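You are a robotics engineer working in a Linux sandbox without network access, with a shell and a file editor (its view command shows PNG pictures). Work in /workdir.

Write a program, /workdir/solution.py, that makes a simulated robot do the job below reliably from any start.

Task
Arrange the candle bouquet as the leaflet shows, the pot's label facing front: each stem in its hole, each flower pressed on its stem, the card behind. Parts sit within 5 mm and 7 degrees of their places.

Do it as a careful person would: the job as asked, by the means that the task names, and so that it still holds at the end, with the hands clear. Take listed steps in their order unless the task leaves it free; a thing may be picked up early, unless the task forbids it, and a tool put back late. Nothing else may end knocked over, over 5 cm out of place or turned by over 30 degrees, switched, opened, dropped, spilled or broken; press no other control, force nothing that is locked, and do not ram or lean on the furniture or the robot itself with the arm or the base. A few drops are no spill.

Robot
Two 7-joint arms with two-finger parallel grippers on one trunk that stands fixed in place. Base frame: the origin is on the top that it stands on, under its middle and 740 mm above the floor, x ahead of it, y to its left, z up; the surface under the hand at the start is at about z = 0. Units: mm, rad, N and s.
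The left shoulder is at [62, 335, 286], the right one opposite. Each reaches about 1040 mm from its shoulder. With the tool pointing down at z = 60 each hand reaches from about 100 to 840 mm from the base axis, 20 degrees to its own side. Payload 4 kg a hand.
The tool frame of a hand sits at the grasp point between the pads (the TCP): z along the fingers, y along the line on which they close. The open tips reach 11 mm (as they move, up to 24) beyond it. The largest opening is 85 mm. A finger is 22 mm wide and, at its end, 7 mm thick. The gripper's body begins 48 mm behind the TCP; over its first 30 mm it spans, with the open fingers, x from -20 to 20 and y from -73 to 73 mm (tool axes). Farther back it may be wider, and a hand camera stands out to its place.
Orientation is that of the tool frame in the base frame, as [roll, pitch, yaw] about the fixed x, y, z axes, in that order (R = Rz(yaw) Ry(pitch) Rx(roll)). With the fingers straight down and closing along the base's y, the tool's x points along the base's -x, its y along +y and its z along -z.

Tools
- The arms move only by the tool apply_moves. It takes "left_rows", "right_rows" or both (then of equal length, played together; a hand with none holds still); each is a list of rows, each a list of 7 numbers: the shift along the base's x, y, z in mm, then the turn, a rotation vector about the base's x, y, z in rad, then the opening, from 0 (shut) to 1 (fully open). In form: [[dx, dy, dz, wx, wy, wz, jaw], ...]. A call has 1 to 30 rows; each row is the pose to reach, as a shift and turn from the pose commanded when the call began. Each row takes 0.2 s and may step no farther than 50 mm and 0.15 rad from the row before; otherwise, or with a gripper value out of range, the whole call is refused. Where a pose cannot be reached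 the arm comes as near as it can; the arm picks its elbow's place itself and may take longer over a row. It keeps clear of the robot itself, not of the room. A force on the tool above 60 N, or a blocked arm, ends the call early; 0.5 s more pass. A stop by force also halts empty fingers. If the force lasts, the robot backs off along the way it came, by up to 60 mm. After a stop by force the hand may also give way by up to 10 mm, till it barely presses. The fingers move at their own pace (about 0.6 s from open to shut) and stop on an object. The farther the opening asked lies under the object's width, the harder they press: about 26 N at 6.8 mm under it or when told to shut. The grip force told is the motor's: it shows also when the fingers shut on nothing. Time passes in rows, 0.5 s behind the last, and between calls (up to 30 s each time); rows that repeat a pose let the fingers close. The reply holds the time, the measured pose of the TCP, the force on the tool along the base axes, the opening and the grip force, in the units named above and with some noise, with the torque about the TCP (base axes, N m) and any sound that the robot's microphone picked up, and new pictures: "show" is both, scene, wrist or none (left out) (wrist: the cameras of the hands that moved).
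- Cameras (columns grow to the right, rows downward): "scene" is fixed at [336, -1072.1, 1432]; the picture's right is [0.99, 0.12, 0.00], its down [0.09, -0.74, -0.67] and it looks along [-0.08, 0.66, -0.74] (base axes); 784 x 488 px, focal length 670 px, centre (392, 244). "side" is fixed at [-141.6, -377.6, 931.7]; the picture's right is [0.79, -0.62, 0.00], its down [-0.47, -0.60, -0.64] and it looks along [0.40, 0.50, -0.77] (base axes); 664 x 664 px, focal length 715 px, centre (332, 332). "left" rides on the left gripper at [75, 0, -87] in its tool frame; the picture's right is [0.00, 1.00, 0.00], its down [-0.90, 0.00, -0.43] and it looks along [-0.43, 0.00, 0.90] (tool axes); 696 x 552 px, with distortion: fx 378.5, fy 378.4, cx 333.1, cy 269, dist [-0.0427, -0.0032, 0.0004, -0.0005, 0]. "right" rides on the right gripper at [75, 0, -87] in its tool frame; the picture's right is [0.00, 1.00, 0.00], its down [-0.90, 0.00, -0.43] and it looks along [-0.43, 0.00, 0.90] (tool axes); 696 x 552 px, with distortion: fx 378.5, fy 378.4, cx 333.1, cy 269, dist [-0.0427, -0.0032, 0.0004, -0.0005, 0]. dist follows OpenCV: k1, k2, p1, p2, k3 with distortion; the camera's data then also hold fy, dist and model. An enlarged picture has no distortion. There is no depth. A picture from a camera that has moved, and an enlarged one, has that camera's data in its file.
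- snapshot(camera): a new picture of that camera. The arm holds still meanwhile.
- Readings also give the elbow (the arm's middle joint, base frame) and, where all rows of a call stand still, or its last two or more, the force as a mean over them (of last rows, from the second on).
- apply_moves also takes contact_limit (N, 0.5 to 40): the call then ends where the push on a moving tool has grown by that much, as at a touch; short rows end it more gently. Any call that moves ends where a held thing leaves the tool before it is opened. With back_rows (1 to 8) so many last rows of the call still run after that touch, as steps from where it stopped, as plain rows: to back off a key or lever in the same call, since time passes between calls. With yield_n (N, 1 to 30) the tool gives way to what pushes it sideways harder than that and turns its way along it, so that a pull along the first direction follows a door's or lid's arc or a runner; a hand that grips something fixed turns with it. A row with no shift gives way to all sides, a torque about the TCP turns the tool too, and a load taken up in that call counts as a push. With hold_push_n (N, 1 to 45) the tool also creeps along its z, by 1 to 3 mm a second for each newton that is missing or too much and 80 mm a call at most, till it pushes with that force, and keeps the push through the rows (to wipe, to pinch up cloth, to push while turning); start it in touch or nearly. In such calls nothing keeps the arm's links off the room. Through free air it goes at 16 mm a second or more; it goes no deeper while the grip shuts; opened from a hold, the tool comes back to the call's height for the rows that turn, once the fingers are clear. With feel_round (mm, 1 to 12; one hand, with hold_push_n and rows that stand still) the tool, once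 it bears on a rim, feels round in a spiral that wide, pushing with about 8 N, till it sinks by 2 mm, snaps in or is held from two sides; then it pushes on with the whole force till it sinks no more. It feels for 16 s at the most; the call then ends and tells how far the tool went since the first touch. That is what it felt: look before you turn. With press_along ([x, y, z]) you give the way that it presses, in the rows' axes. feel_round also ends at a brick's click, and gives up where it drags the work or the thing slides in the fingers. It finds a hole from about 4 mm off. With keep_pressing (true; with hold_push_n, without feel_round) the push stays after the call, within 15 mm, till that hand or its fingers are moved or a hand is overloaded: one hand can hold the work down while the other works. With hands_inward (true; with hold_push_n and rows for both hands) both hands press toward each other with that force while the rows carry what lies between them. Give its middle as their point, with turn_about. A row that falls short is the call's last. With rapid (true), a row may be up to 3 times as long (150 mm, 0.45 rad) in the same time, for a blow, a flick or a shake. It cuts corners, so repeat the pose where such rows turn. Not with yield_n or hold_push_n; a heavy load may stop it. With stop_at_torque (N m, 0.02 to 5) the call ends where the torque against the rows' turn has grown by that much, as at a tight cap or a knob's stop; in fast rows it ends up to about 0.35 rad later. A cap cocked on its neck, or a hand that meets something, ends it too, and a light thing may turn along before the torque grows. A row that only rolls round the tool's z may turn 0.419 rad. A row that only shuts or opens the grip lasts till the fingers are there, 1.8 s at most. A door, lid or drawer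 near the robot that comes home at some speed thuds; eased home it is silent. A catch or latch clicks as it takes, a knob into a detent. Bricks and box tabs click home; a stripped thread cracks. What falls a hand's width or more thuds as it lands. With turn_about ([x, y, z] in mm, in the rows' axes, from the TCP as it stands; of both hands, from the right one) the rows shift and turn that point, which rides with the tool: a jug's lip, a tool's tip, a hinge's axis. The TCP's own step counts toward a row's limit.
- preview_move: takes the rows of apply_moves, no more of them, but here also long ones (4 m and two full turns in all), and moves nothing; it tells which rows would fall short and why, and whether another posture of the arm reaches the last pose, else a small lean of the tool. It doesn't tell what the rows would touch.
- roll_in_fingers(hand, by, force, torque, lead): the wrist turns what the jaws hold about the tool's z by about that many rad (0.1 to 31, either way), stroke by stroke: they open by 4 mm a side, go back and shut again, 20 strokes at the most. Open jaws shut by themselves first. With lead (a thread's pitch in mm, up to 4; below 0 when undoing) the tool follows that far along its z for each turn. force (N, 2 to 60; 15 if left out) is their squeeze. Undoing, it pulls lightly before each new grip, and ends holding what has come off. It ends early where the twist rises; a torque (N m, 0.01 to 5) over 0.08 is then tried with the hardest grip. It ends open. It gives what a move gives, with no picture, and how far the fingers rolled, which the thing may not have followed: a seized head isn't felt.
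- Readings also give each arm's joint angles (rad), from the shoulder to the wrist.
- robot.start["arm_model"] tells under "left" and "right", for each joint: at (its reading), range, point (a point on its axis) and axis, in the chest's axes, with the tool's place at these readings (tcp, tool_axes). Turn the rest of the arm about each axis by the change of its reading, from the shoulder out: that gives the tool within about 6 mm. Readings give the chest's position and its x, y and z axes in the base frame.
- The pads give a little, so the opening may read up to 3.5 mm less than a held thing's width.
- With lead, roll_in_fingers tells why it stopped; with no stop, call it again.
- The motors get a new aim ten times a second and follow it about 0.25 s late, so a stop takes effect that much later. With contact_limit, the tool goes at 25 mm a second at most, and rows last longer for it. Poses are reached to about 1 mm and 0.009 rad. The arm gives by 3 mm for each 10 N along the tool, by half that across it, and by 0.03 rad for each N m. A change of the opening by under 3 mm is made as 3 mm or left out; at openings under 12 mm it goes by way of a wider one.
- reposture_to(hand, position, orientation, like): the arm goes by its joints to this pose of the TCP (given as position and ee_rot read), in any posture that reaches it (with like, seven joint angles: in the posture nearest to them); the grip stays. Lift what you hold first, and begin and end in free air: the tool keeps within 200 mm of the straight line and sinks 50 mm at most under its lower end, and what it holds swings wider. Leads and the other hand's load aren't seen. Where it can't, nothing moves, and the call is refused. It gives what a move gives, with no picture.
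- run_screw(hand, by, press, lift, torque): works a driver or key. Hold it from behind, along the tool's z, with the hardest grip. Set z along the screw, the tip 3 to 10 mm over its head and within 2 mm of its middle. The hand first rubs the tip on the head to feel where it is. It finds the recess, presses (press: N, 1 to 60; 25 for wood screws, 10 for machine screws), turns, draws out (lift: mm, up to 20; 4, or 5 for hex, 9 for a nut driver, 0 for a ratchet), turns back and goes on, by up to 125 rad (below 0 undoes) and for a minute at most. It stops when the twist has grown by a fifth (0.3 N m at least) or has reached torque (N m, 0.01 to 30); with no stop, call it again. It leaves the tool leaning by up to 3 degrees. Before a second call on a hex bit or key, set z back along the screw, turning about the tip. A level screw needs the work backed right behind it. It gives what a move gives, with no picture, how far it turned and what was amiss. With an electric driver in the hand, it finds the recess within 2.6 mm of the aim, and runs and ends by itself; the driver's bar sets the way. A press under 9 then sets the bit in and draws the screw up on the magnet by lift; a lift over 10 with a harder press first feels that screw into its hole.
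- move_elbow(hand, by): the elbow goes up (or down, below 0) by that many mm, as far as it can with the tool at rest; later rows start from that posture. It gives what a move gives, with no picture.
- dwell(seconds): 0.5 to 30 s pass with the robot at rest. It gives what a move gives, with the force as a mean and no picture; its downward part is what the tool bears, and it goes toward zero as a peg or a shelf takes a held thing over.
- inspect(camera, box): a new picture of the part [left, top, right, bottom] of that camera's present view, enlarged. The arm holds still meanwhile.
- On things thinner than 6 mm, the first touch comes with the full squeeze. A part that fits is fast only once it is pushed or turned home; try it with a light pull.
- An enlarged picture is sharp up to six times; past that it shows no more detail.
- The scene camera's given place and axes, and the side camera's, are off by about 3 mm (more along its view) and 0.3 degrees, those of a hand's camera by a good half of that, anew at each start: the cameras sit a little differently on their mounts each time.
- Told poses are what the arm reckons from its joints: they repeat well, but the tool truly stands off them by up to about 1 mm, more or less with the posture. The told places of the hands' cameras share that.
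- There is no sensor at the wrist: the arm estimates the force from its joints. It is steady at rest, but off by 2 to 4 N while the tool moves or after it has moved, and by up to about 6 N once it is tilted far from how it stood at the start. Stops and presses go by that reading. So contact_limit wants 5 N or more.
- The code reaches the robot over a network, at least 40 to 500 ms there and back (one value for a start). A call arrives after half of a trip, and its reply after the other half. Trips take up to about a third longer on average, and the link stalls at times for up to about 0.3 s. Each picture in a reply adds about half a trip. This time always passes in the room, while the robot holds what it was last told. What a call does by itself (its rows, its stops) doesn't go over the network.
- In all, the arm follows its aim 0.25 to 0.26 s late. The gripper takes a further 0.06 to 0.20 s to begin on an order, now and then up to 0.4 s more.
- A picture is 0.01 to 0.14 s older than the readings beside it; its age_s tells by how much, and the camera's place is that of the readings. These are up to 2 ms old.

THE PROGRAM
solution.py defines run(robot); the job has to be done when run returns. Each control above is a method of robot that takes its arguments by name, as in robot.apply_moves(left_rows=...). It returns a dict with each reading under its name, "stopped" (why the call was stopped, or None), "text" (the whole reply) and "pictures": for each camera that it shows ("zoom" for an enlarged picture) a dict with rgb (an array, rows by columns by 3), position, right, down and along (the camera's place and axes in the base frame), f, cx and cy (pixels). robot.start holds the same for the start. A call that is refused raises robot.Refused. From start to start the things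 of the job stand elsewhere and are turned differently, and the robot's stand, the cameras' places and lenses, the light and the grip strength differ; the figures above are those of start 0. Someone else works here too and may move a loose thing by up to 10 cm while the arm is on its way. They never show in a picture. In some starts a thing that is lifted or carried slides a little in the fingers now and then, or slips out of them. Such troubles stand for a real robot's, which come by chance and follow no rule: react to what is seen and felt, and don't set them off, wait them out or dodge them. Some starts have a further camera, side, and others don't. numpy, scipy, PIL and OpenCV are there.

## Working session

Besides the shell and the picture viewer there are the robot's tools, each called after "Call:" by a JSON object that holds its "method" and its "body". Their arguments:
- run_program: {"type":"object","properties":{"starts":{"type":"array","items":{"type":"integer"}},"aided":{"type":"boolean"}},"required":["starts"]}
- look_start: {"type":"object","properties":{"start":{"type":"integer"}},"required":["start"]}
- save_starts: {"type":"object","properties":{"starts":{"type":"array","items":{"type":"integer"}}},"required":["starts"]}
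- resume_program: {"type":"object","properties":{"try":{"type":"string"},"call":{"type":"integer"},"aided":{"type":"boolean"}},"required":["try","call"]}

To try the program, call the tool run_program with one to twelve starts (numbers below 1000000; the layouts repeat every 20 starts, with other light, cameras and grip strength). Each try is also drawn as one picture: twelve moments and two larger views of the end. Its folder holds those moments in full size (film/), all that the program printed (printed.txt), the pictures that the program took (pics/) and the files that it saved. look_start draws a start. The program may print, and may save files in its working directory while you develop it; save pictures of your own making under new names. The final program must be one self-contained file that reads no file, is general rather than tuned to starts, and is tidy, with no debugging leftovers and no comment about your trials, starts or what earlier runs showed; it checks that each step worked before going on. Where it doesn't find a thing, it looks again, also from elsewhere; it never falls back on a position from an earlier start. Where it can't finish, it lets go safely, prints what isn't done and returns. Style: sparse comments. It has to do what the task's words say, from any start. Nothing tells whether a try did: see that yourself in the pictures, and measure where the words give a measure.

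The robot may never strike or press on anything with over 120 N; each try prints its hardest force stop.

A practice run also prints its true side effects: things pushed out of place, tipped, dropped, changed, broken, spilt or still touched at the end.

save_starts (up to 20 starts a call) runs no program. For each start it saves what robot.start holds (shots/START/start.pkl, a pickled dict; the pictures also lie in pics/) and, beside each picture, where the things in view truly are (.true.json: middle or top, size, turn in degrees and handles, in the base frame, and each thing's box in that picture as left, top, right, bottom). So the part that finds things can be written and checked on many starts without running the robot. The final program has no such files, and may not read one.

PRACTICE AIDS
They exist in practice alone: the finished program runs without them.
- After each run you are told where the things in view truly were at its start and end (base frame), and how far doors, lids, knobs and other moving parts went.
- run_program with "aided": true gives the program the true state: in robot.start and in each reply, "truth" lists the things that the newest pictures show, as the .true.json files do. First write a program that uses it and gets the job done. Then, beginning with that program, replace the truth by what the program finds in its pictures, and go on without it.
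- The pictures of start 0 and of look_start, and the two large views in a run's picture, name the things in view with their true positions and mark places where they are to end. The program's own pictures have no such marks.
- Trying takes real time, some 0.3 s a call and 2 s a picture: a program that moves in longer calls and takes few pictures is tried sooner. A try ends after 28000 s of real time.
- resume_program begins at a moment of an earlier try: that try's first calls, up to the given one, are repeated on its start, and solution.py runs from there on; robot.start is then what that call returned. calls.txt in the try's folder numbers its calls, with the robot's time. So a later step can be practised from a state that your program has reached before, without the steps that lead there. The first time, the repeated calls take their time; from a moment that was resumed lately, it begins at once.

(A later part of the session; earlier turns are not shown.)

```bash
cd /workdir; cat dev/p2.py; cat dev/dbg.py
```

```text
# ---------------------------------------------------------------- arms

def opening(kind):
    return WIDTH[kind] + (16 if kind in FLOWERS else 20)


class Arm:
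    """One arm with its hand and camera. A pose is a pair of position and rotation matrix."""

    def __init__(self, robot, name, readings):
        self.robot, self.name, self.readings = robot, name, readings
        self.side = 1 if name == 'left' else -1
        joints = np.array(robot.start['arm_model'][name]['point'])
        self.shoulder = robot.start['chest position'] + np.append(joints[0, :2], joints[1, 2])
        self.gap = min(85, self.read('finger_gap'))
        self.mount, self.white, self.load, self.heard = np.zeros(6), np.full(3, 145.), None, ''
        self.lens, self.aim = robot.start['pictures'][name], self.pose
        self.lens_axes = self.pose[1].T @ camera_axes(self.lens)

    def read(self, key):
        return np.array(self.readings[f'{self.name}_{key}'])

    @property
    def pose(self):
        return self.read('position'), Rotation.from_euler('xyz', self.read('ee_rot')).as_matrix()

    def hand(self, pose=None, gap=None):
        gap = self.read('finger_gap') if gap is None else gap
        return Thing('hand', *(pose or self.pose), pieces=hand_shape(int(np.clip(gap, 0, 85))))

    def held(self, pose=None):
        return self.load.carried(ORIGIN, pose or self.pose)

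    def hold(self, thing, pose=None):
        self.load = thing.carried(pose or self.pose, ORIGIN)

    def body(self, pose, gap=None):
        """The hand and its load at a pose."""
        if self.load:
            return [self.hand(pose), self.held(pose)]
        return [self.hand(pose, gap or self.gap)]

    def posture(self, p, R):
        """With the elbow up: the room left in the joints (under 0: out of reach) and the hand's roll."""
        reach = p - WRIST * R[:, 2] - self.shoulder
        distance, way = norm(reach), unit(reach)
        cos = np.clip((UPPER_ARM ** 2 + distance ** 2 - FOREARM ** 2) / (2 * UPPER_ARM * distance), -1, 1)
        elbow = UPPER_ARM * (cos * way + np.sqrt(1 - cos ** 2) * unit(UP - way * way[2]))
        forearm = unit(reach - elbow) @ R
        bend, roll = np.arccos(forearm[2]), np.arctan2(forearm[1], forearm[0])
        room = min((distance - 258) / 40, (718 - distance) / 50, (norm(reach[:2]) - 110) / 50,
                   (bend - .35) / .3, (1.98 - bend) / .2, (2.4 - abs(roll)) / .6, (-R[2, 2] - .5) / .2)
        return room, roll

    def line(self, a, b, step):
        """Poses from a to b, rolling the way that keeps the last joint within its range."""
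        change = b[1] @ a[1].T
        twist = np.arctan2(change[1, 0] - change[0, 1], change[0, 0] + change[1, 1])
        lean = rotvec(turn(-twist * UP) @ change)
        options = []
        for twist in (twist, twist - np.sign(twist) * 2 * np.pi)[:1 + (abs(twist) > .5)]:
            count = int(max(norm(b[0] - a[0]) / step, (abs(twist) + norm(lean)) / .13)) + 1
            poses = [(a[0] + t * (b[0] - a[0]), turn(t * twist * UP) @ turn(t * lean) @ a[1])
                     for t in np.arange(1, count + 1) / count]
            rolls = np.unwrap([-self.side * self.read('joint angles')[6]]
                              + [self.posture(*pose)[1] for pose in poses])
            options.append((abs(rolls[-1]), poses))
        return min(options, key=lambda option: option[0])[1]

    def unwind(self):
        """In free air: takes up the ordinary posture if a turning joint has wound towards its limit."""
        if abs(self.read('joint angles')[[0, 2, 4]]).max() > 1.7:
            like = [.4, .3, 0, 1.5, 0, 1.4, float(-self.side * self.posture(*self.pose)[1])]
            self.readings.update(self.robot.reposture_to(
                hand=self.name, position=self.read('position').tolist(),
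                orientation=self.read('ee_rot').tolist(), like=like))
            self.aim = self.pose

    def play(self, poses, **options):
        """Goes through the poses; raises if the load is lost."""
        for first in range(0, len(poses), 20):
            chunk = poses[first:first + 20]
            rows = [[*map(float, p - self.aim[0]), *map(float, rotvec(R @ self.aim[1].T)),
                     float(np.clip(self.gap / 85, 0, 1))] for p, R in chunk]
            reply = self.robot.apply_moves(**{f'{self.name}_rows': rows}, **options)
            self.readings.update(reply)
            self.heard, self.aim = self.heard + reply['text'], chunk[-1]
            if reply['stopped'] or norm(self.aim[0] - self.pose[0]) > 12:
                self.aim = self.pose
                break
        if self.load and ('left the tool' in reply['text'] or self.read('finger_gap') < 3
                          or self.read('grip_force') < 4):
            self.load = None
            raise Mishap('it slipped out of the fingers')

    def move(self, p, R=None, step=None, **options):
        pose = p, self.aim[1] if R is None else R
        self.play(self.line(self.aim, pose, step or (32 if self.load else 45)), **options)

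    def trim(self):
        """In free air: takes part of the gap between the pose asked for and the pose read as an offset."""
        (p, R), (q, S) = self.aim, self.pose
        self.aim = p + .4 * (q - p), turn(.4 * rotvec(S @ R.T)) @ R

    def settle(self, p, R):
        for tolerance in (1, 1.3, 1.6, 3):
            self.trim()
            self.move(p, R)
            if norm(self.pose[0] - p) < tolerance and np.degrees(norm(rotvec(self.pose[1] @ R.T))) < .6 * tolerance:
                return
        raise Mishap('the arm did not get there')

    def feel(self, shift, limit, step=3):
        """Moves till the push grows by limit; tells whether it did."""
        self.move(self.aim[0] + shift, step=step, contact_limit=limit)
        return bool(self.readings['stopped'])

    def jaws(self, gap):
        self.gap = gap
        self.play([self.aim] * 3)

    def squeeze(self, width):
        """Shuts on wax by degrees, and only till it is held well."""
        gap = width - 4
        for _ in range(8):
            if self.gap - gap < 3.2:  # the fingers make no smaller change
                self.jaws(self.gap + 3.2)
            self.jaws(gap)
            if self.read('grip_force') > 16:
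                return
            gap -= (21 - self.read('grip_force')) / 5

    def let_go(self):
        kind, self.load = self.load.kind, None
        self.jaws(opening(kind))

    def view_of(self, picture):
        R = Rotation.from_matrix(camera_axes(picture) @ self.lens_axes.T).as_matrix()
        hand = self.hand((picture['position'] - R @ CAMERA, R))
        hand.pieces = hand.pieces[:7]
        return View(picture, hand, self.mount, self.white)

    def look(self, points=None, margin=12):
        """A picture, enlarged about the points if any are given."""
        if points is None:
            return self.view_of(self.robot.snapshot(camera=self.name)['pictures'][self.name])
        p, R = self.pose
        right, down, along = (R @ self.lens_axes).T
        whole = self.view_of(dict(self.lens, position=p + R @ CAMERA, right=right, down=down, along=along))
        pixels, size = whole.project(points), np.array([whole.width, whole.height])
        span = np.ptp(pixels, axis=0) + 2 * margin * whole.scale(points).mean()
        span = size * np.clip((span / size).max(), 1 / 6, 1)
        corner = np.clip((pixels.min(0) + pixels.max(0) - span) / 2, 0, size - span)
        reply = self.robot.inspect(camera=self.name, box=[int(v) for v in (*corner, *(corner + span))])
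        return self.view_of(reply['pictures']['zoom'])


# ======== practice only ========
import pickle as _pk, time as _tm, traceback as _tb
np.set_printoptions(precision=1, suppress=True, linewidth=200)
_L = open('log.txt', 'a', buffering=1); _REC = []; _S = dict(n=0, truth=None, job=None, tag='', clock=0)
def _log(*a): print(f"{_S['clock']:6.1f}", *a, file=_L)
_NAME = dict(short='short', medium='medium', long='long', rose='rose', daisy='daisy', tulip='tulip', card='card', pot='flower pot')
def _truth(t):
    c = [x for x in _S['truth'] or [] if _NAME[t.kind] in x['name']]
    m = t.p if t.kind == 'pot' else t.at(LENGTH[t.kind] / 2)
    if not c: return None, None
    x = min(c, key=lambda x: norm(np.array(x['centre']) - m))
    return x, m - x['centre']
def _pack(t): return (t.kind, t.p, t.R, t.sunk)
def _pv(v): return dict(n=v.picture['n'], p=v.hand.p, R=v.hand.R, gap=v.picture['gap'], mount=v.mount_, white=v.white)
_sm = View.set_mount
def _set_mount(self, m): self.mount_ = np.array(m); _sm(self, m)
View.set_mount = _set_mount
class _Spy:
    def __init__(s, r): s.r = r; s.start = r.start; s.Refused = r.Refused
    def __getattr__(s, name):
        def call(**k):
            r = getattr(s.r, name)(**k)
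            _S['clock'] = r.get('clock', _S['clock'])
            if r.get('truth') is not None: _S['truth'] = r['truth']
            for pic in (r.get('pictures') or {}).values():
                pic['n'] = _S['n']; _S['n'] += 1
                pic['gap'] = float(_S['job'].arms[0].readings[k['camera'] + '_finger_gap']) if 'camera' in k else 0
                _REC.append(('pic', pic['n'], _S['tag'], r.get('truth')))
            if name not in ('snapshot', 'inspect', 'preview_move'):
                h = 'left' if 'left_rows' in k or k.get('hand') == 'left' else 'right'
                ex = [l[:70] for l in r['text'].split('\n') if l and not l.startswith(('left_', 'right_', 'chest', 'clock', 'left j', 'right j', 'truth'))]
                _log('    .', h[0], len(k.get(h + '_rows', [])), np.array(r[h + '_position']), 'F', np.array(r[h + '_ft_force']), 'g', r[h + '_finger_gap'], r[h + '_grip_force'], 'q', np.array(r[h + '_joint angles']), ex or '')
            return r
        return call
_fit = fit
def fit(thing, views, others, play, pivot=None, frame=np.eye(3), **k):
    t = _tm.process_time()
    out = _fit(thing, views, others, play, pivot, frame, **k)
    x, e = _truth(out[0])
    _REC.append(('fit', _S['tag'], dict(thing=_pack(thing), views=[_pv(v) for v in views], others=[_pack(o) for o in others if o.kind != 'hand'], play=play, pivot=pivot, frame=frame, out=_pack(out[0]), match=out[1], truth=x, k=k)))
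    _log('  fit', _S['tag'], thing.kind, 'pic', [v.picture['n'] for v in views], 'moved', out[0].p - thing.p, 'tilt %.1f' % angle(out[0].axis, UP), 'match', round(out[1] * 100), 'err', e, x and x['tilt'], '%.1fs' % (_tm.process_time() - t))
    return out
def _wrap(name):
    f = getattr(Job, name)
    def g(self, *a, **k):
        old = _S['tag']; _S['tag'] = name; _S['job'] = self
        if name not in ('check_load', 'check_placed', 'track_pot', 'find_missing'): _log(name, [getattr(x, 'name', x) for x in a if isinstance(x, (tuple, Arm, str))])
        try: out = f(self, *a, **k)
        except Mishap as e:
            if not hasattr(e, 'told'):
                e.told = True; _log('MISHAP in', name, e); print('[%.0f %s]' % (_S['clock'], name), end=' ')
            raise
        finally: _S['tag'] = old
        if name == 'calibrate': _log('  mount', a[0].mount[:3], np.degrees(a[0].mount[3:]).round(2).tolist(), 'pot', self.pot.p, 'white', a[0].white)
        if name == 'survey':
            _REC.append(('survey', _S['n'], _pack(self.pot), [(x.mount, x.white) for x in self.arms], [_pack(t) for t in self.loose]))
            for t in self.loose: _log('  found', t.kind, t.p, t.axis)
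        return out
    setattr(Job, name, g)
for _n in 'find_pot calibrate survey pick take insert press hover do check_load check_placed track_pot face_front recover review set_down find_label turn_pot look_closely find_fallen hand_over push_free withdraw overview'.split():
    if hasattr(Job, _n): _wrap(_n)
_hunt = hunt
def hunt(kind, views, places, random):
    t = _tm.process_time(); out = _hunt(kind, views, places, random)
    _REC.append(('hunt', _S['tag'], dict(kind=kind, views=[_pv(v) for v in views], box=(places.min(0), places.max(0)), parts=[_pack(o) for o in _S['job'].parts()], things=[_pack(o) for o in _S['job'].things()], out=[_pack(o) for o in out], truth=[x for x in _S['truth'] or [] if _NAME[kind] in x['name']])))
    _log('  hunt', kind, 'pics', [v.picture['n'] for v in views], '%.1fs' % (_tm.process_time() - t), 'truth', [(x['centre'], x['tilt']) for x in _S['truth'] or [] if _NAME[kind] in x['name']])
    for o in out[:3]: _log('     cand', o.middle, 'tilt %.0f' % angle(o.axis, UP), 'score %.2f' % agreement(o, views, o.p[None], o.R[None])[0])
    return out
_run = run
def run(robot):
    try: _run(_Spy(robot))
    except Exception:
        _log(_tb.format_exc()); print(_tb.format_exc()[-400:])
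    finally:
        _pk.dump(_REC, open('rec.pkl', 'wb')); print('t', _S['clock'], 'pics', _S['n'], 'cpu %.0f' % _tm.process_time(), 'MB', __import__('resource').getrusage(0).ru_maxrss // 1000)
```

```bash
cd /workdir; sed -n 1,420p dev/p3.py
```

```text
# ---------------------------------------------------------------- the job

def grips(kind):
    """Ways to hold a part, as (cost, pose of the tool in the part's frame)."""
    usual = dict(rose=36, daisy=33, tulip=37, short=67).get(kind, LENGTH[kind] - 6)
    if kind in FLOWERS:
        holds = [(abs(tilt - 22) / 20, tilt, usual if tilt <= 45 else 28)
                 for tilt in (22, 30, 45, 57, 75, 90, 110, 130, 150)]
    else:
        holds = [(abs(tilt - 15) / 20, tilt, usual) for tilt in (0, 15, 22, 30)]
        holds += [(3 + abs(tilt - 90) / 10 + 4 * (height > usual - 42), tilt, height)
                  for tilt in (78, 90, 102) for height in range(10, min(usual, 120), 14)]
    for yaw, (cost, tilt, height) in product(range(0, 360, 15), holds):
        R = tool(yaw, tilt)
        if kind != 'card' or yaw % 180 == (90 if height == usual else 0):
            yield cost, (height * UP, R)
        if kind in FLOWERS:  # with the fingertips only
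            yield cost + 3, (28 * UP - 17 * R[:, 2], R)


def way_in(R):
    """The way, as upright as can be, along which the open fingers slide past a part."""
    return unit(UP - R[2, 1] * R[:, 1])


def heading(R):
    return np.degrees(np.arctan2(R[1, 0], R[0, 0]))


class Job:
    def __init__(self, robot):
        readings = dict(robot.start)
        self.robot, self.arms = robot, [Arm(robot, name, readings) for name in ('left', 'right')]
        self.fixtures = [Thing('post', [0, 0, 0])] + [Thing('post', [*arm.shoulder[:2], 0]) for arm in self.arms]
        self.fence, self.board, self.floor = np.zeros((0, 3)), None, 150
        self.pot, self.facing, self.loose, self.placed = None, False, [], {}
        self.home = {arm: (np.array([400., 200 * arm.side, 390]), tool(180)) for arm in self.arms}
        self.failures, self.random = Counter(), np.random.default_rng(0)

    # ---- what is where

    def due(self):
        return next((step for step in STEPS if step not in self.placed), None)

    def missing(self, kind):
        """How many parts of a kind are neither in the pot nor known to be elsewhere."""
        return (sum(step[0] == kind for step in STEPS if step not in self.placed)
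                - sum(part.kind == kind for part in self.loose))

    def parts(self, *but):
        return ([part for part in self.loose if part not in but]
                + [part.carried(ORIGIN, self.pot.pose) for step, part in self.placed.items() if step not in but])

    def things(self, *but):
        return [thing for thing in self.fixtures + [self.pot] if thing and thing not in but] + self.parts(*but)

    def obstacles(self, arm, *but):
        things = self.things(*but) + [self.other(arm).hand()]
        return np.vstack([self.fence] + [thing.cloud() for thing in things])

    def other(self, arm):
        return self.arms[arm is self.arms[0]]

    def note(self, step, part):
        self.placed[step] = part.carried(self.pot.pose, ORIGIN)

    def stem_in(self, hole):
        return next(step for step in STEPS if step[1] == hole)

    def seat(self, step):
        """The part where it belongs, upright."""
        kind, hole = step
        foot = self.pot.world(HOLES[hole]) - HOLE_DEPTH * UP
        if kind in FLOWERS:
            return Thing(kind, foot + (LENGTH[self.stem_in(hole)[0]] - SOCKET_DEPTH) * UP, self.pot.R)
        return Thing(kind, foot, self.pot.R, HOLE_DEPTH + 1)

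    def whim(self):
        """A random cost, so that a step that has failed is tried another way."""
        return self.random.uniform(0, .3 * min(self.failures[self.due()], 3))

    # ---- getting about

    def travel(self, arm, p, R):
        """Goes up, over and down, no higher than it takes to pass everything."""
        cloud, here, routes = self.obstacles(arm), arm.pose, []
        for height in np.arange(min(here[0][2], p[2], 500), 520, 20):
            a, b = [(np.append(q[:2], max(q[2], height)), S) for q, S in (here, (p, R))]
            poses = [a] + arm.line(a, b, 15)
            room = min(arm.posture(*pose)[0] for pose in poses)
            free = [clearance(cloud, arm.body(pose), self.floor) for pose in poses]
            if min(free) >= min(3, free[0] - 1):
                routes.append((min(*free, 18) + 10 * np.clip(room, -3, 0) - height / 100, a, b))
            if min(free) >= 18 and room >= 0:
                break
        if not routes:
            raise Mishap('the way is blocked')
        for pose in max(routes, key=lambda route: route[0])[1:] + ((p, R),):
            if norm(pose[0] - arm.pose[0]) > 2 or norm((pose[1] - arm.pose[1]).ravel()) > .03:
                arm.trim()
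                arm.move(*pose)
                if arm.readings['stopped'] or norm(pose[0] - arm.pose[0]) > 15:
                    raise Mishap('the arm was stopped on its way')

    def park(self, arm):
        self.travel(arm, *self.home[arm])
        arm.unwind()

    def use(self, arm):
        self.park(self.other(arm))

    def withdraw(self):
        """Frees the empty hands, lifts both straight up and parks them, wherever they are."""
        for arm in sorted(self.arms, key=lambda arm: arm.side * arm.pose[0][1]):
            arm.aim = arm.pose
            if not arm.load and arm.read('grip_force') > 2:
                arm.jaws(arm.read('finger_gap') + 16)
            rise = 250 - min(thing.bottom for thing in arm.body(arm.pose))
            if rise > 0:
                arm.move(arm.pose[0] + rise * UP, step=20)
            elif rise < -80:
                arm.unwind()
            self.park(arm)

    def go_see(self, arm, target, merit, distances):
        """Brings the camera to the free viewpoint on target whose sight line has the most merit."""
        self.use(arm)
        cloud, options = self.obstacles(arm), []
        if self.placed:  # a lost part may lie on top of the others
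            cloud = np.vstack([cloud, self.pot.p + grid(range(-70, 71, 10), range(-70, 71, 10), (50, 85))])
        for yaw, tilt, distance in product(range(0, 360, 15), (-22, 0, 22), distances):
            R = tool(yaw, tilt)
            sight = R @ unit(np.array([-.3, 0, 1]))
            p = target - distance * sight - R @ CAMERA
            room = arm.posture(p, R)[0]
            if room > 0:
                options.append((merit(sight, R) + min(room, 1) - distance / 500 + self.whim(), p, R))
        for _, p, R in sorted(options, key=lambda option: -option[0]):
            if all(clearance(cloud, arm.body((p + rise * UP, R), gap), self.floor) > 20
                   for rise, gap in product((0, 50), (85, arm.gap))):
                self.travel(arm, p, R)
                if not arm.load and arm.gap < 85:
                    arm.jaws(85)
                return
        raise Mishap('there is no place to look from')

    def look_round(self, arm, points, count, distances, margin=25, blocking=()):
        """Views of the points from sides that differ as much as they can."""
        target, seen, views = (points.min(0) + points.max(0)) / 2, [], []

        def merit(sight, R):
            novelty = min([norm((R - old).ravel()) / 2 + norm(sight - way) for way, old in seen] or [R[0, 0]])
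            return novelty - 2 * hidden(points, target - distances[0] * sight, blocking).mean()

        for _ in range(count):
            self.go_see(arm, target, merit, distances)
            views.append(arm.look(points, margin))
            seen.append((unit(target - views[-1].eye), arm.pose[1]))
        return views

    def overview(self):
        """Views of each half of the board."""
        return [view for arm in self.arms for view in self.look_round(
            arm, self.board + grid((-200, 200), (0, 400 * arm.side), [0]), 3, (360, 420))]

    def measure(self, thing, view, others, play, *about):
        """The thing as it is seen, searching wider if need be; None if it is not there."""
        for wider in (1, 3):
            seen, match = fit(thing, [view], others, wider * np.array(play), *about)
            if match > (.7 if thing is self.pot else MATCH):
                return seen

    # ---- the pot

    def spot_pot(self, views):
        places = grid(np.arange(100, 750, 3), np.arange(-600, 600, 3), [self.pot.p[2] if self.pot else 73])
        for _, pot in search(Thing('pot', ORIGIN[0]), views, places, range(-30, 30, 5))[:1]:
            near = pot.p + grid(np.arange(-6, 7, 1.5), np.arange(-6, 7, 1.5), [0])
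            return search(pot, views, near, range(-30, 30, 1))[0][1]

    def find_pot(self):
        for x, y, z in ((400, 200, 390), (480, 200, 380), (330, 420, 390), (300, 200, 390)):
            views = []
            for arm in self.arms:
                self.travel(arm, np.array([x, y * arm.side, z], float), tool(180))
                views.append(arm.look())
            pot = self.spot_pot(views)
            if pot:
                self.facing = self.facing and norm(pot.p - self.pot.p) < 6 and abs(heading(pot.R)) < 4
                self.pot = pot
                self.home = {arm: (np.array([max(pot.p[0] + 45, 340), pot.p[1] + 330 * arm.side, 390]), tool(180))
                             for arm in self.arms}
                return
        raise Mishap('the pot was not found')

    def calibrate(self, arm):
        """Measures the camera's colour cast and how it sits on the hand, from views of the pot."""
        self.park(arm)
        whole = arm.look()
        board = self.pot.world(np.vstack([circle(r, 60, -POT_HEIGHT) for r in (110, 130, 150)]))
        board = board[~hidden(board, whole.eye, [self.pot, whole.hand]) & whole.inside(whole.project(board))]
        colours = whole.colours(whole.project(board)[None])[0] * whole.white
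        greyest = np.argsort(np.ptp(colours, axis=1) / (colours.sum(1) + 1))[:len(colours) // 2]
        arm.white = np.median(colours[greyest], 0)
        views = self.look_round(arm, self.pot.world(circle(70, 12)), 4, (240, 280), 12)
        play, x = np.array([2, 2, 2, .004, .004, .004, 5, 5, 5, .1]), np.zeros(10)

        def posed(x):
            for view in views:
                view.set_mount((x * play)[:6])
            return self.pot.moved(self.pot.p + (x * play)[6:9], turn(x[9] * play[9] * UP) @ self.pot.R)

        def errors(x):
            pot = posed(x)
            return np.concatenate([edge_errors(view, pot, e) for view, e in zip(views, edges)])

        for reach in (5, 4, 2.5, 1.2, .7):
            pot = posed(x)
            edges = [find_edges(view, pot, [], reach) for view in views]
            x = adjust(errors, np.vstack(edges)[:, 9], x, 1.5 + 4 * reach)
        if np.mean((abs(errors(x)) < 3) * np.vstack(edges)[:, 9]) < .7:
            raise Mishap('the pot was not seen well')
        arm.mount, self.pot = (x * play)[:6], posed(x)

    def track_pot(self, arm):
        """Measures the pot afresh from where the hand is."""
        view = arm.look(self.pot.world(circle(70, 12)))
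        others = self.parts() + arm.body(view.hand.pose)[1:]
        pot = self.measure(self.pot, view, others, [3, 3, .5, .01, .01, 2])
        if not pot or norm(pot.p - self.pot.p) > 20:
            raise Mishap('the pot is not where it was')
        self.pot = pot

    def find_label(self):
        """Numbers the pot's holes so that hole 3 is the one over the label."""
        patch = np.vstack([circle(r, 72, z, 180)[range(-3, 4)] for z, r in ((-22, 75), (-28, 74), (-34, 73))])
        for degrees in (0, 60, -60, 120, -120, 180):
            pot = self.pot.moved(self.pot.p, spin(degrees) @ self.pot.R)
            for arm in sorted((arm for arm in self.arms if not arm.load), key=lambda arm: arm.side * pot.R[1, 0]):
                self.go_see(arm, pot.world(patch).mean(0), lambda sight, R: 6 * sight @ pot.R[:, 0], (180, 230, 290))
                view = arm.look(pot.world(np.vstack([patch, HOLES])))
                seen = np.nan_to_num([view.tinted(pot.world(patch)[None], tint)[..., 3] for tint in ('paper', 'clay')])
                if seen[0].mean() > max(seen[1].mean(), .3):
                    self.pot = pot
                    return self.track_pot(arm)
                if seen[1].mean() > .5:
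                    break
        raise Mishap('the label was not found')

    def turn_pot(self, degrees):
        """Turns the pot on the spot, with two fingertips of each hand against its rim."""
        self.withdraw()
        for arm in self.arms:
            cloud, yaw, arm.gap = self.obstacles(arm, self.pot), 180 + 90 * arm.side - degrees / 2, 40
            out = spin(yaw) @ [-1, 0, 0]
            poses = [(self.pot.p + (96 + tilt / 4) * out + 5 * UP, tool(yaw, tilt)) for tilt in (0, 12, 24)]
            pose = max(poses, key=lambda pose: clearance(cloud, arm.body((pose[0] - 8 * out, pose[1])), self.floor))
            if clearance(cloud, arm.body(pose), self.floor) < 3:
                raise Mishap('there is no room to turn the pot')
            self.travel(arm, *pose)
        rows = [[0, 0, 0, 0, 0, float(a), 40 / 85] for a in np.radians(degrees) * np.clip(np.arange(-9, 21) / 18, 0, 1)]
        right = self.arms[1]
        right.readings.update(self.robot.apply_moves(left_rows=rows, right_rows=rows, hold_push_n=12, hands_inward=True,
                                                     turn_about=(self.pot.p - right.pose[0]).tolist()))
        for arm in self.arms:
            arm.aim = arm.pose
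            arm.move(arm.aim[0] + 12 * unit((arm.aim[0] - self.pot.p) * [1, 1, 0]))
        self.pot = self.pot.moved(self.pot.p, spin(degrees) @ self.pot.R)
        self.withdraw()

    def face_front(self):
        for _ in range(8):
            if not self.facing:
                self.find_label()
                self.facing = abs(heading(self.pot.R)) < 4
            if self.facing:
                return
            self.turn_pot(np.clip(-heading(self.pot.R), -45, 45))
            self.find_pot()
        raise Mishap('the pot could not be turned to the front')

    # ---- the loose parts

    def survey(self):
        """Finds the parts in their racks and on their pegs."""
        self.floor = self.pot.p[2] - POT_HEIGHT
        self.board = np.append(self.pot.p[:2], self.floor)
        slope = grid([0], np.arange(-330, 330, 15), np.arange(0, 290, 10))
        self.fence = self.board + np.vstack([slope + slope[:, 2:] * [.7, 0, 0] + [163, 0, 0],
                                             grid([400], np.arange(-560, 560, 25), np.arange(0, 600, 25)),
                                             grid(np.arange(-150, 400, 25), [-570, 570], np.arange(0, 600, 25))])
        views, found = self.overview(), []
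        area = self.board + grid(np.arange(-200, 170, 2), np.arange(-440, 440, 2), [0])
        area = area[norm((area - self.pot.p)[:, :2]) > 85]
        for kind in LENGTH:
            standing = Thing(kind, ORIGIN[0], sunk=-1 if kind in FLOWERS else RACK_DEPTH + 1)
            places = area + (PEG_HEIGHT if kind in FLOWERS else 1) * UP
            headings = range(-75, 90, 30) if kind == 'card' else [0]
            for (score, guess), way in product(search(standing, views, places, headings)[:5], headings):
                part, match = fit(guess.moved(guess.p, spin(way)), views, self.things(), [4, 4, .6, 1, 1, 12])
                found.append((score * match, part))
        for merit, part in sorted(found, key=lambda item: -item[0]):
            if merit > .25 and self.missing(part.kind) and all(norm(other.p - part.p) > 25 for other in self.loose):
                self.loose.append(part)
                self.fixtures.append(Thing('peg' if part.kind in FLOWERS else 'rack', [*part.p[:2], self.floor]))

    def find_among(self, kind, views, places):
        """The likeliest pose of a part that is not yet known, as (part, match); None if nothing is like it."""
        for view in views:
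            view.ignore(self.parts())
        return next(iter(locate(kind, views, self.things(), places, self.random)), None)

    def look_closely(self, guess):
        """Measures a part from four sides; None if the guess was wrong."""
        arm = max(self.arms, key=lambda arm: arm.side * (guess.middle - self.board)[1] + 100 * self.whim())
        views = self.look_round(arm, np.linspace(*guess.ends, 3), 4, (220, 270), 35, self.things())
        reach = np.linspace(-1, 1, 50) * (LENGTH[guess.kind] / 2 + 30)
        part, match = self.find_among(guess.kind, views, guess.middle + grid(reach, reach, reach)) or (None, 0)
        return part if match > .6 else None

    def find_fallen(self, kind):
        """Searches the board, the table round it and the pot for a part."""
        views = self.overview()
        places = self.board + grid(np.arange(-260, 200, 5), np.arange(-480, 480, 5), np.arange(-10, 170, 6))
        x, y, z = (places - self.board).T
        in_pot, in_leaflet = (np.hypot(x, y) < 70) & (z < POT_HEIGHT - 3), (x > 172) & (abs(y) < 200)
        places = places[~in_pot & ~in_leaflet]
        for _ in range(3):
            guess, _ = self.find_among(kind, views, places) or (None, 0)
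            if not guess:
                break
            part = self.look_closely(guess)
            if part:
                return part
            places = places[norm(places - guess.middle) > LENGTH[kind] / 2 + 10]
        raise Mishap(f'the {name(kind)} was not found')

    # ---- planning

    def crowding(self, arm, pose, gaps, cloud, floor):
        """The cost of bringing the hand down to a pose among the obstacles; infinite if there is no room."""
        (p, R), free = pose, 14
        for rise, gap in [(4, gaps[0])] + [(rise, gaps[1]) for rise in (4, 30, 60, 100)]:
            free = min(free, clearance(cloud, [arm.hand((p + rise * way_in(R), R), gap)], floor))
            if free < 3:
                return np.inf
        return (14 - free) / 8

    def cheapest(self, options, extra):
        """The (cost, pose) that is cheapest once its extra cost is added."""
        best = np.inf, None
        for cost, pose in sorted(options, key=lambda option: option[0]):
            if cost < best[0]:
                best = min(best, (cost + extra(pose), pose), key=lambda option: option[0])
        return best

    def awkwardness(self, arm, p, R):
        room = min(arm.posture(p + rise * UP, R)[0] for rise in (0, 140))
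        return 1 - min(room, 1) + (1 - R[0, 0]) / 10 + self.whim() if room > 0 else np.inf

    def placing(self, arm, seat, load, cloud):
        """The best way to bring a load (given in the tool frame) to a seat, as (cost, tool pose)."""
        options = []
        for degrees in (0, 180) if seat.kind == 'card' else range(0, 360, 15):
            R = seat.R @ spin(degrees) @ load.R.T
            p = seat.p - R @ load.p
            options.append((self.awkwardness(arm, p, R) + .5 * (degrees > 0), (p, R)))
        gaps, parts = (WIDTH[seat.kind], opening(seat.kind)), self.parts()
        mouth = seat.world(circle(9, 6, SOCKET_DEPTH + 1 if seat.kind in FLOWERS else HOLE_DEPTH + 5))

        def extra(pose):
            blind = hidden(mouth, pose[0] + pose[1] @ CAMERA + 40 * UP, parts).mean()
            return 3 * blind + self.crowding(arm, pose, gaps, cloud, self.floor)
        return self.cheapest(options, extra)

    def picking(self, arm, part, seat):
        """The best way to take a part, if possible such that it can go to its seat, as (cost, tool pose)."""
        cloud, gaps, options = self.obstacles(arm, part), (WIDTH[part.kind], opening(part.kind)), []
        for cost, (p, R) in grips(part.kind):
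            p, R = part.world(p), part.R @ R
            p[2] += max(0, part.bottom - Thing('finger', p, R, pieces=hand_shape(int(gaps[0]))[:1]).bottom)
            options.append((cost + self.awkwardness(arm, p, R), (p, R)))

        def extra(pose):
            cost = self.crowding(arm, pose, gaps, cloud, min(self.floor, part.bottom))
            if cost < np.inf:
                cost += min(self.placing(arm, seat, part.carried(pose, ORIGIN), cloud)[0], AWKWARD)
            return cost
        return self.cheapest(options, extra)

    def pushing(self, arm, part):
        """The best stroke to push a part, or drag the card, to free room, as (cost, (tool pose, shift))."""
        cloud, options = self.obstacles(arm, part), []
        standing = cloud[cloud[:, 2] > part.bottom + 4]
        for way in circle(1, 24):
            path = [part.moved(part.p + distance * way, part.R) for distance in range(0, 61, 10)]
            free = [clearance(standing, [thing], -np.inf) for thing in path]
            room = min(norm((standing - path[-1].middle)[:, :2]).min(), 90)
            if min(free) < min(free[0], 0) - 1 or (abs(path[-1].middle - self.board)[:2] > (140, 360)).any():
                continue
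            back, across = ((part.middle - part.cloud()) @ way).max() + 22, np.cross(UP, way)
            start, length = (part.at(148), 50) if part.kind == 'card' else (part.middle - back * way, back + 35)
            for yaw, aside, lean in product(range(0, 360, 90), (0 * way, across, -across, -way), (0, .25, .5)):
                R = turn(lean * np.cross(UP, aside)) @ tool(yaw + np.degrees(np.arctan2(way[1], way[0])))
                p = start + (4 if yaw % 180 == 0 else 8) * aside - 24 * R[:, 2]
                p[2] += part.bottom + 2 - arm.hand((p, R), 0).bottom
                cost = self.awkwardness(arm, p, R) + lean + norm(aside) / 2 - room / 15
                options.append((cost, ((p, R), length * way)))

        def extra(stroke):
            (p, R), shift = stroke
            places = [p + rise * UP for rise in (0, 30, 60, 100)] + [p + shift * i / 5 for i in range(1, 6)]
            free = all(clearance(standing, [arm.hand((q, R), 0)], -np.inf) > 3 for q in places)
            return 0 if free else np.inf
        return self.cheapest(options, extra)

    # ---- one step
```

```bash
cd /workdir; sed -n '421,$p' dev/p3.py
```

```text
    def pick(self, step):
        """Takes up a part for the step; one that is hemmed in is pushed free first."""
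        kind, seat, plans = step[0], self.seat(step), []
        part = min((part for part in self.loose if part.kind == kind), key=lambda part: norm(part.p - seat.p))
        across = {arm: arm.side * (self.pot.p - part.middle)[1] for arm in self.arms}
        arms = [arm for arm in sorted(across, key=across.get) if across[arm] < 150]
        try:
            for arm in arms:
                self.use(arm)
                plans.append((*self.picking(arm, part, seat), arm))
                if plans[-1][0] < AWKWARD:
                    break
            cost, pose, arm = min(plans, key=lambda plan: plan[0])
            if not pose:
                self.push_free(arms, part)
                raise Mishap('it had to be pushed free')
            self.use(arm)
            self.take(arm, part, *pose)
        finally:
            self.loose.remove(part)
        return self.hand_over(arm, seat) if cost >= AWKWARD and kind not in FLOWERS else arm

    def push_free(self, arms, part):
        for arm in arms:
            self.use(arm)
            stroke = self.pushing(arm, part)[1]
            if stroke:
                (p, R), shift = stroke
                arm.jaws(0)
                self.travel(arm, p + 60 * UP, R)
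                arm.settle(p + 50 * UP, R)
                drag = part.kind == 'card'
                if arm.feel(-50 * UP, 7, 5):
                    arm.move(arm.pose[0] + (-1.5 if drag else 1.5) * UP)
                start = arm.aim[0]
                arm.feel(shift, 14 if drag else 7, 5)
                return drag or arm.move(start, step=12)
        raise Mishap('it cannot be reached')

    def take(self, arm, part, p, R):
        rise = max(part.ends[:, 2].max() - p[2], 0) + 30
        arm.gap = opening(part.kind)
        self.travel(arm, p + (rise + 20) * way_in(R), R)
        view = arm.look(part.ends, 25)
        seen = self.measure(part, view, self.things(part), [4, 4, .6, 1.5, 1.5, 8])
        if not seen or norm(seen.middle - part.middle) > 15:
            raise Mishap('it is not where it was')
        self.grasp(arm, seen, seen.world(part.local(p)), seen.R @ part.R.T @ R, rise)

    def grasp(self, arm, part, p, R, rise):
        """Comes in from rise above a pose and shuts; for a lying stick the tips feel for the board."""
        kind, way = part.kind, way_in(R)
        lying = kind not in FLOWERS and abs(part.axis[2]) < .3
        arm.settle(p + rise * way, R)
        if arm.feel(-(rise + 2 * lying) * way, 7 if lying else 10, 5) and arm.pose[0][2] > p[2] + 4:
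            raise Mishap('the fingers hit something')
        if kind in FLOWERS:
            arm.jaws(WIDTH[kind] + 2)
            arm.squeeze(WIDTH[kind])
        else:
            arm.jaws(0)
        if abs(arm.read('finger_gap') - WIDTH[kind] + 1.5) > (6 if kind in FLOWERS else 3.5):
            raise Mishap('the fingers missed it')
        arm.hold(part)
        arm.load.sunk = -np.inf

    def hand_over(self, giver, seat):
        """Passes a stick that is held crosswise to the other hand, which takes it by its top."""
        taker, station = self.other(giver), turn([giver.side * np.pi / 4, 0, 0]) @ spin(90)
        giver.move(giver.pose[0] + 36 * UP, step=12)
        offer = Thing(seat.kind, [400, 30 * giver.side, 260], station)
        pose = self.placing(giver, offer, giver.load, self.obstacles(giver))[1]
        if not pose:
            return giver
        self.travel(giver, *pose)
        self.check_load(giver)
        cost, pose = self.picking(taker, giver.held(), seat)
        if cost >= AWKWARD:
            return giver
        (p, R), taker.gap = pose, opening(seat.kind)
        self.travel(taker, p + 70 * way_in(R), R)
        self.grasp(taker, giver.held(), p, R, 50)
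        giver.let_go()
        giver.move(giver.aim[0] - 70 * giver.aim[1][:, 2], step=15)
        return taker

    def set_down(self, arm):
        """Lays the load on a free patch of the board, its top towards where it is best taken from."""
        self.use(arm)
        cloud, options = self.obstacles(arm), []
        spots = self.board + grid(np.arange(-80, 81, 20), arm.side * np.arange(0, 331, 20), [2])
        room = np.array([norm((cloud - spot)[:, :2]).min() for spot in spots])
        for i, yaw, tilt in product(peaks(room, spots, 5, 50), range(0, 360, 20), range(-45, 46, 15)):
            R = tool(yaw, tilt)
            hand, load = arm.body((ORIGIN[0], R))
            p = spots[i] - load.middle * [1, 1, 0] - min(hand.bottom, load.bottom) * UP
            cost = abs(angle(load.axis, UP) - 75) / 20 + norm(load.axis[:2] - [0, arm.side]) - room[i] / 20
            options.append((cost + self.awkwardness(arm, p, R), (p, R)))

        def extra(pose):
            if clearance(cloud, [arm.held(pose)], -np.inf) < 10:
                return np.inf
            return self.crowding(arm, pose, (WIDTH[arm.load.kind], opening(arm.load.kind)), cloud, self.floor)
        pose = self.cheapest(options, extra)[1]
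        if not pose:
            raise Mishap('there is no place to set it down')
        self.travel(arm, pose[0] + 25 * UP, pose[1])
        arm.feel(-25 * UP, 7)
        arm.let_go()
        self.withdraw()

    def check_load(self, arm):
        """Measures how the part sits in the fingers; tells whether that is much as it was thought."""
        view, before = arm.look(arm.held().ends, 20), arm.load
        seen = self.measure(arm.held(view.hand.pose), view, self.parts(), [1, .8, 3, 2, 4, 1], *view.hand.pose)
        if not seen:
            raise Mishap('it is not seen in the fingers')
        arm.hold(seen, view.hand.pose)
        return norm(arm.load.p - before.p) < 9 and angle(arm.load.axis, before.axis) < 7

    def check_placed(self, arm, step, points, margin):
        """Measures a part in the pot, which may lean a little in its hole; None if it is not seen."""
        view, pivot = arm.look(points, margin), self.pot.world(HOLES[step[1]]) - HOLE_DEPTH / 2 * UP
        others = self.parts(step) + arm.body(view.hand.pose)[1:]
        part, match = fit(self.seat(step), [view], others, [.4, .4, .5, 1.5, 1.5, 5], pivot)
        if match > MATCH:
            self.note(step, part)
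            return part

    def aim(self, arm, foot):
        """The tool pose at which the load stands upright with its foot at a point."""
        R = swing(arm.held().axis, UP) @ arm.pose[1]
        if arm.load.kind == 'card':
            R = spin(90 - (heading(self.pot.R.T @ R @ arm.load.R) + 90) % 180) @ R
        return foot - R @ arm.load.p, R

    def hover(self, arm, step):
        """Holds the load over its place and measures both."""
        self.use(arm)
        for _ in range(3):
            pose = self.placing(arm, self.seat(step), arm.load, self.obstacles(arm))[1]
            if not pose:
                self.set_down(arm)
                raise Mishap('it has to be taken another way')
            p, R = pose
            if step[0] in FLOWERS:
                p = p + (SOCKET_DEPTH + 25) * UP
            else:  # with the foot seen against the hole's bright ring
                sight = R @ (CAMERA - arm.load.p)
                p = p + (HOLE_DEPTH + 5) * UP + 25 * sight / max(sight[2], .7 * norm(sight))
            self.travel(arm, p, R)
            if self.check_load(arm):
                break
        self.track_pot(arm)

    def insert(self, arm, step):
        """Lowers the load into its hole or over its stem's tip; after a miss it measures again."""
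        above, depth, limit = (8, 7, 8) if step[0] in FLOWERS else (12, HOLE_DEPTH + 1, 12)
        for aside in (0, 0, 2.5, -2.5):
            arm.move(arm.pose[0] + 36 * UP, step=12)
            self.hover(arm, step)
            mouth = self.pot.world(HOLES[step[1]])
            if step[0] in FLOWERS:
                below = self.stem_in(step[1])
                stem = self.check_placed(arm, below, self.seat(below).top - np.outer([0, 25], UP), 15)
                if not stem:
                    self.review([below])
                    continue
                mouth = stem.top
            arm.settle(*self.aim(arm, mouth + above * UP + aside * unit(arm.pose[1][:, 0] * [1, 1, 0])))
            arm.feel(-(above + depth) * UP, limit, 2.5)
            if arm.held().p[2] < mouth[2] - .45 * depth or 'snap' in arm.heard:
                return
        raise Mishap('it does not go in')

    def press(self, arm, step):
        """Pushes a flower down its stem till it snaps on."""
        p, R = self.aim(arm, self.seat(step).p)
        for depth in (-4, 3, 5, 7, 9, 11):
            if 'snap' in arm.heard or arm.read('ft_force')[2] > 28:
                break
            arm.move(p - depth * UP, R, step=2)
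        if step[1] == 6:  # circling centres the stem's foot in its hole, so that the tall rose leans less
            p = arm.aim[0]
            arm.play([(p + offset, R) for offset in (*circle(3.8, 8), *circle(2.8, 8), 0, 0)])
        arm.move(arm.pose[0] + UP)

    def do(self, step):
        arm = next((arm for arm in self.arms if arm.load), None) or self.pick(step)
        seat, flower, arm.heard = self.seat(step), step[0] in FLOWERS, ''
        if not flower or norm(arm.held().p - seat.p) > 8:
            self.insert(arm, step)
        if flower:
            self.press(arm, step)
        arm.let_go()
        arm.move(arm.pose[0] + (seat.top[2] - arm.pose[0][2] + 55) * UP, step=20)
        if flower and 'snap' not in arm.heard:
            raise Mishap('it did not snap on')
        self.note(step, seat)
        if not self.check_placed(arm, step, seat.ends, 25):
            self.review([step])

    def review(self, steps):
        """Measures parts in the pot from four sides; one that is not in its place counts as not done."""
        points = np.vstack([self.seat(step).ends for step in steps] + [self.pot.world(circle(60, 6))])
        views = [view for arm in self.arms for view in self.look_round(arm, points, 2, (250, 300))]
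        pot, match = fit(self.pot, views, self.parts(), [3, 3, .5, .01, .01, 2])
        if match < MATCH or abs(heading(pot.R)) > 5:
            raise Mishap('the pot is not where it was')
        self.pot = pot
        for step in steps:
            seat = self.seat(step)
            part, match = fit(seat, views, self.parts(step), [2, 2, 2, 1.5, 1.5, 4], seat.middle)
            askew = seat.kind == 'card' and abs(heading(seat.R.T @ part.R)) > 5
            if match < MATCH or norm(part.middle - seat.middle) > 7 or askew:
                del self.placed[step]
                raise Mishap(f'the {seat.kind} is not in its place')

    # ---- the whole

    def prepare(self):
        self.pot, self.facing = None, False
        self.find_pot()
        for arm in self.arms:
            self.calibrate(arm)
        self.survey()
        self.face_front()

    def recover(self):
        """After a mishap: finds the pot again, and sets down a load that has failed twice or is not due."""
        self.find_pot()
        step = self.due()
        for arm in self.arms:
            if arm.load and (self.failures[step] % 3 == 0 or arm.load.kind != step[0]):
                self.set_down(arm)
        self.face_front()

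    def advance(self):
        """Goes on from the present state to the end."""
        self.withdraw()
        if self.loose or self.placed:
            self.recover()
        else:
            self.prepare()
        while self.due():
            for kind in LENGTH:
                while self.missing(kind) > sum(bool(arm.load) and arm.load.kind == kind for arm in self.arms):
                    self.loose.append(self.find_fallen(kind))
            self.do(self.due())
        self.review([step for step in STEPS if step[0] not in STEMS])

    def stand_back(self):
        self.withdraw()
        for arm in self.arms:
            if arm.load:
                self.set_down(arm)

    def attempt(self, action):
        try:
            action()
            return True
        except (Mishap, self.robot.Refused) as trouble:
            step = self.due()
            self.failures[step] += 1
            print(f'{describe(step)}: {trouble}')
            return False

    def work(self):
        done = False
        while not done and max(self.failures.values(), default=0) < ATTEMPTS:
            done = self.attempt(self.advance)
        if not self.attempt(self.stand_back):
            self.attempt(self.stand_back)
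        left = [describe(step) for step in STEPS if step not in self.placed] or [describe(None)]
        print('The bouquet is arranged.' if done else 'Not done: ' + ', '.join(left))


def name(kind):
    return f'{kind} stem' if kind in STEMS else kind


def describe(step):
    return f'{name(step[0])} at hole {step[1]}' if step else 'the last check'


def run(robot):
    Job(robot).work()
```

```bash
cd /workdir; ls runs | tail -8; ls runs/026*52* ; grep -v '^ *[0-9.]* *\. ' runs/026*52*/log.txt | tail -60 | cut -c1-220
```

```text
024_start47
024_start48
024_start49
025_start44
026_start50
026_start51
026_start52
026_start53
calls.txt
film
film.png
log.txt
pics
printed.txt
rec.pkl
solution.py
 564.3 hover ['left', ('card', 0)]
 569.4 DROP ('card', 0) at [404.5 -71.1 207.9]
 573.0 MISHAP in hover it slipped out of the fingers
 573.0 withdraw []
 579.1 recover []
 579.1 find_pot []
 582.9 face_front []
 582.9 find_label []
 595.9   fit track_pot pot pic [78] moved [-1.  -1.  -0.1] tilt 0.0 match 27 err [10.  29.5 28.6] 0 0.3s
 595.9   fit track_pot pot pic [78] moved [-1.1 -1.3 -0.2] tilt 0.0 match 28 err [ 9.9 29.2 28.6] 0 0.3s
 595.9 MISHAP in track_pot the pot is not where it was
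 595.9 withdraw []
 605.8 recover []
 605.8 find_pot []
 608.8 face_front []
 608.8 find_label []
 619.4   fit track_pot pot pic [82] moved [-1.7 -1.2 -0.1] tilt 0.0 match 28 err [ 9.3 29.3 28.7] 0 0.3s
 619.4   fit track_pot pot pic [82] moved [-1.5 -1.1 -0.2] tilt 0.0 match 27 err [ 9.5 29.4 28.6] 0 0.2s
 619.4 MISHAP in track_pot the pot is not where it was
 619.4 withdraw []
 629.3 recover []
 629.3 find_pot []
 634.3 face_front []
 634.3 find_label []
 645.2   fit track_pot pot pic [86] moved [ 0.1  0.3 -0.1] tilt 0.0 match 28 err [ 9.6 29.3 28.6] 0 0.3s
 645.2   fit track_pot pot pic [86] moved [ 0.2  0.3 -0.2] tilt 0.0 match 27 err [ 9.7 29.3 28.5] 0 0.3s
 645.2 MISHAP in track_pot the pot is not where it was
 645.2 withdraw []
 654.8 recover []
 654.8 find_pot []
 658.4 face_front []
 658.4 find_label []
 668.7   fit track_pot pot pic [90] moved [-1.3 -0.7 -0.1] tilt 0.0 match 27 err [ 9.7 29.8 28.6] 0 0.3s
 668.7   fit track_pot pot pic [90] moved [-1.  -1.2 -0.4] tilt 0.0 match 28 err [10.  29.3 28.3] 0 0.3s
 668.7 MISHAP in track_pot the pot is not where it was
 668.7 withdraw []
 677.9 recover []
 677.9 find_pot []
 680.7 face_front []
 680.7 find_label []
 691.4   fit track_pot pot pic [94] moved [-1.2  0.2 -0.1] tilt 0.0 match 27 err [ 9.8 29.2 28.6] 0 0.3s
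 691.4   fit track_pot pot pic [94] moved [-2.1  2.   1. ] tilt 0.0 match 27 err [ 8.9 31.  29.7] 0 0.3s
 691.4 MISHAP in track_pot the pot is not where it was
 691.4 withdraw []
 701.5 recover []
 701.5 find_pot []
 705.8 face_front []
 705.8 find_label []
 717.5   fit track_pot pot pic [98] moved [-1.1 -0.2  0. ] tilt 0.0 match 16 err [ 9.9 28.8 28.8] 0 0.2s
 717.5   fit track_pot pot pic [98] moved [-20.2   3.9   1.7] tilt 0.0 match 32 err [-9.2 32.9 30.4] 0 0.2s
 717.5 MISHAP in track_pot the pot is not where it was
 717.5 withdraw []
 727.1 recover []
 727.1 find_pot []
 730.7 face_front []
 730.7 find_label []
 741.1   fit track_pot pot pic [102] moved [0.1 0.4 0.1] tilt 0.0 match 26 err [ 9.6 29.4 28.8] 0 0.3s
 741.1   fit track_pot pot pic [102] moved [0.1 0.6 0.1] tilt 0.0 match 26 err [ 9.6 29.6 28.9] 0 0.3s
 741.1 MISHAP in track_pot the pot is not where it was
 741.1 withdraw []
```

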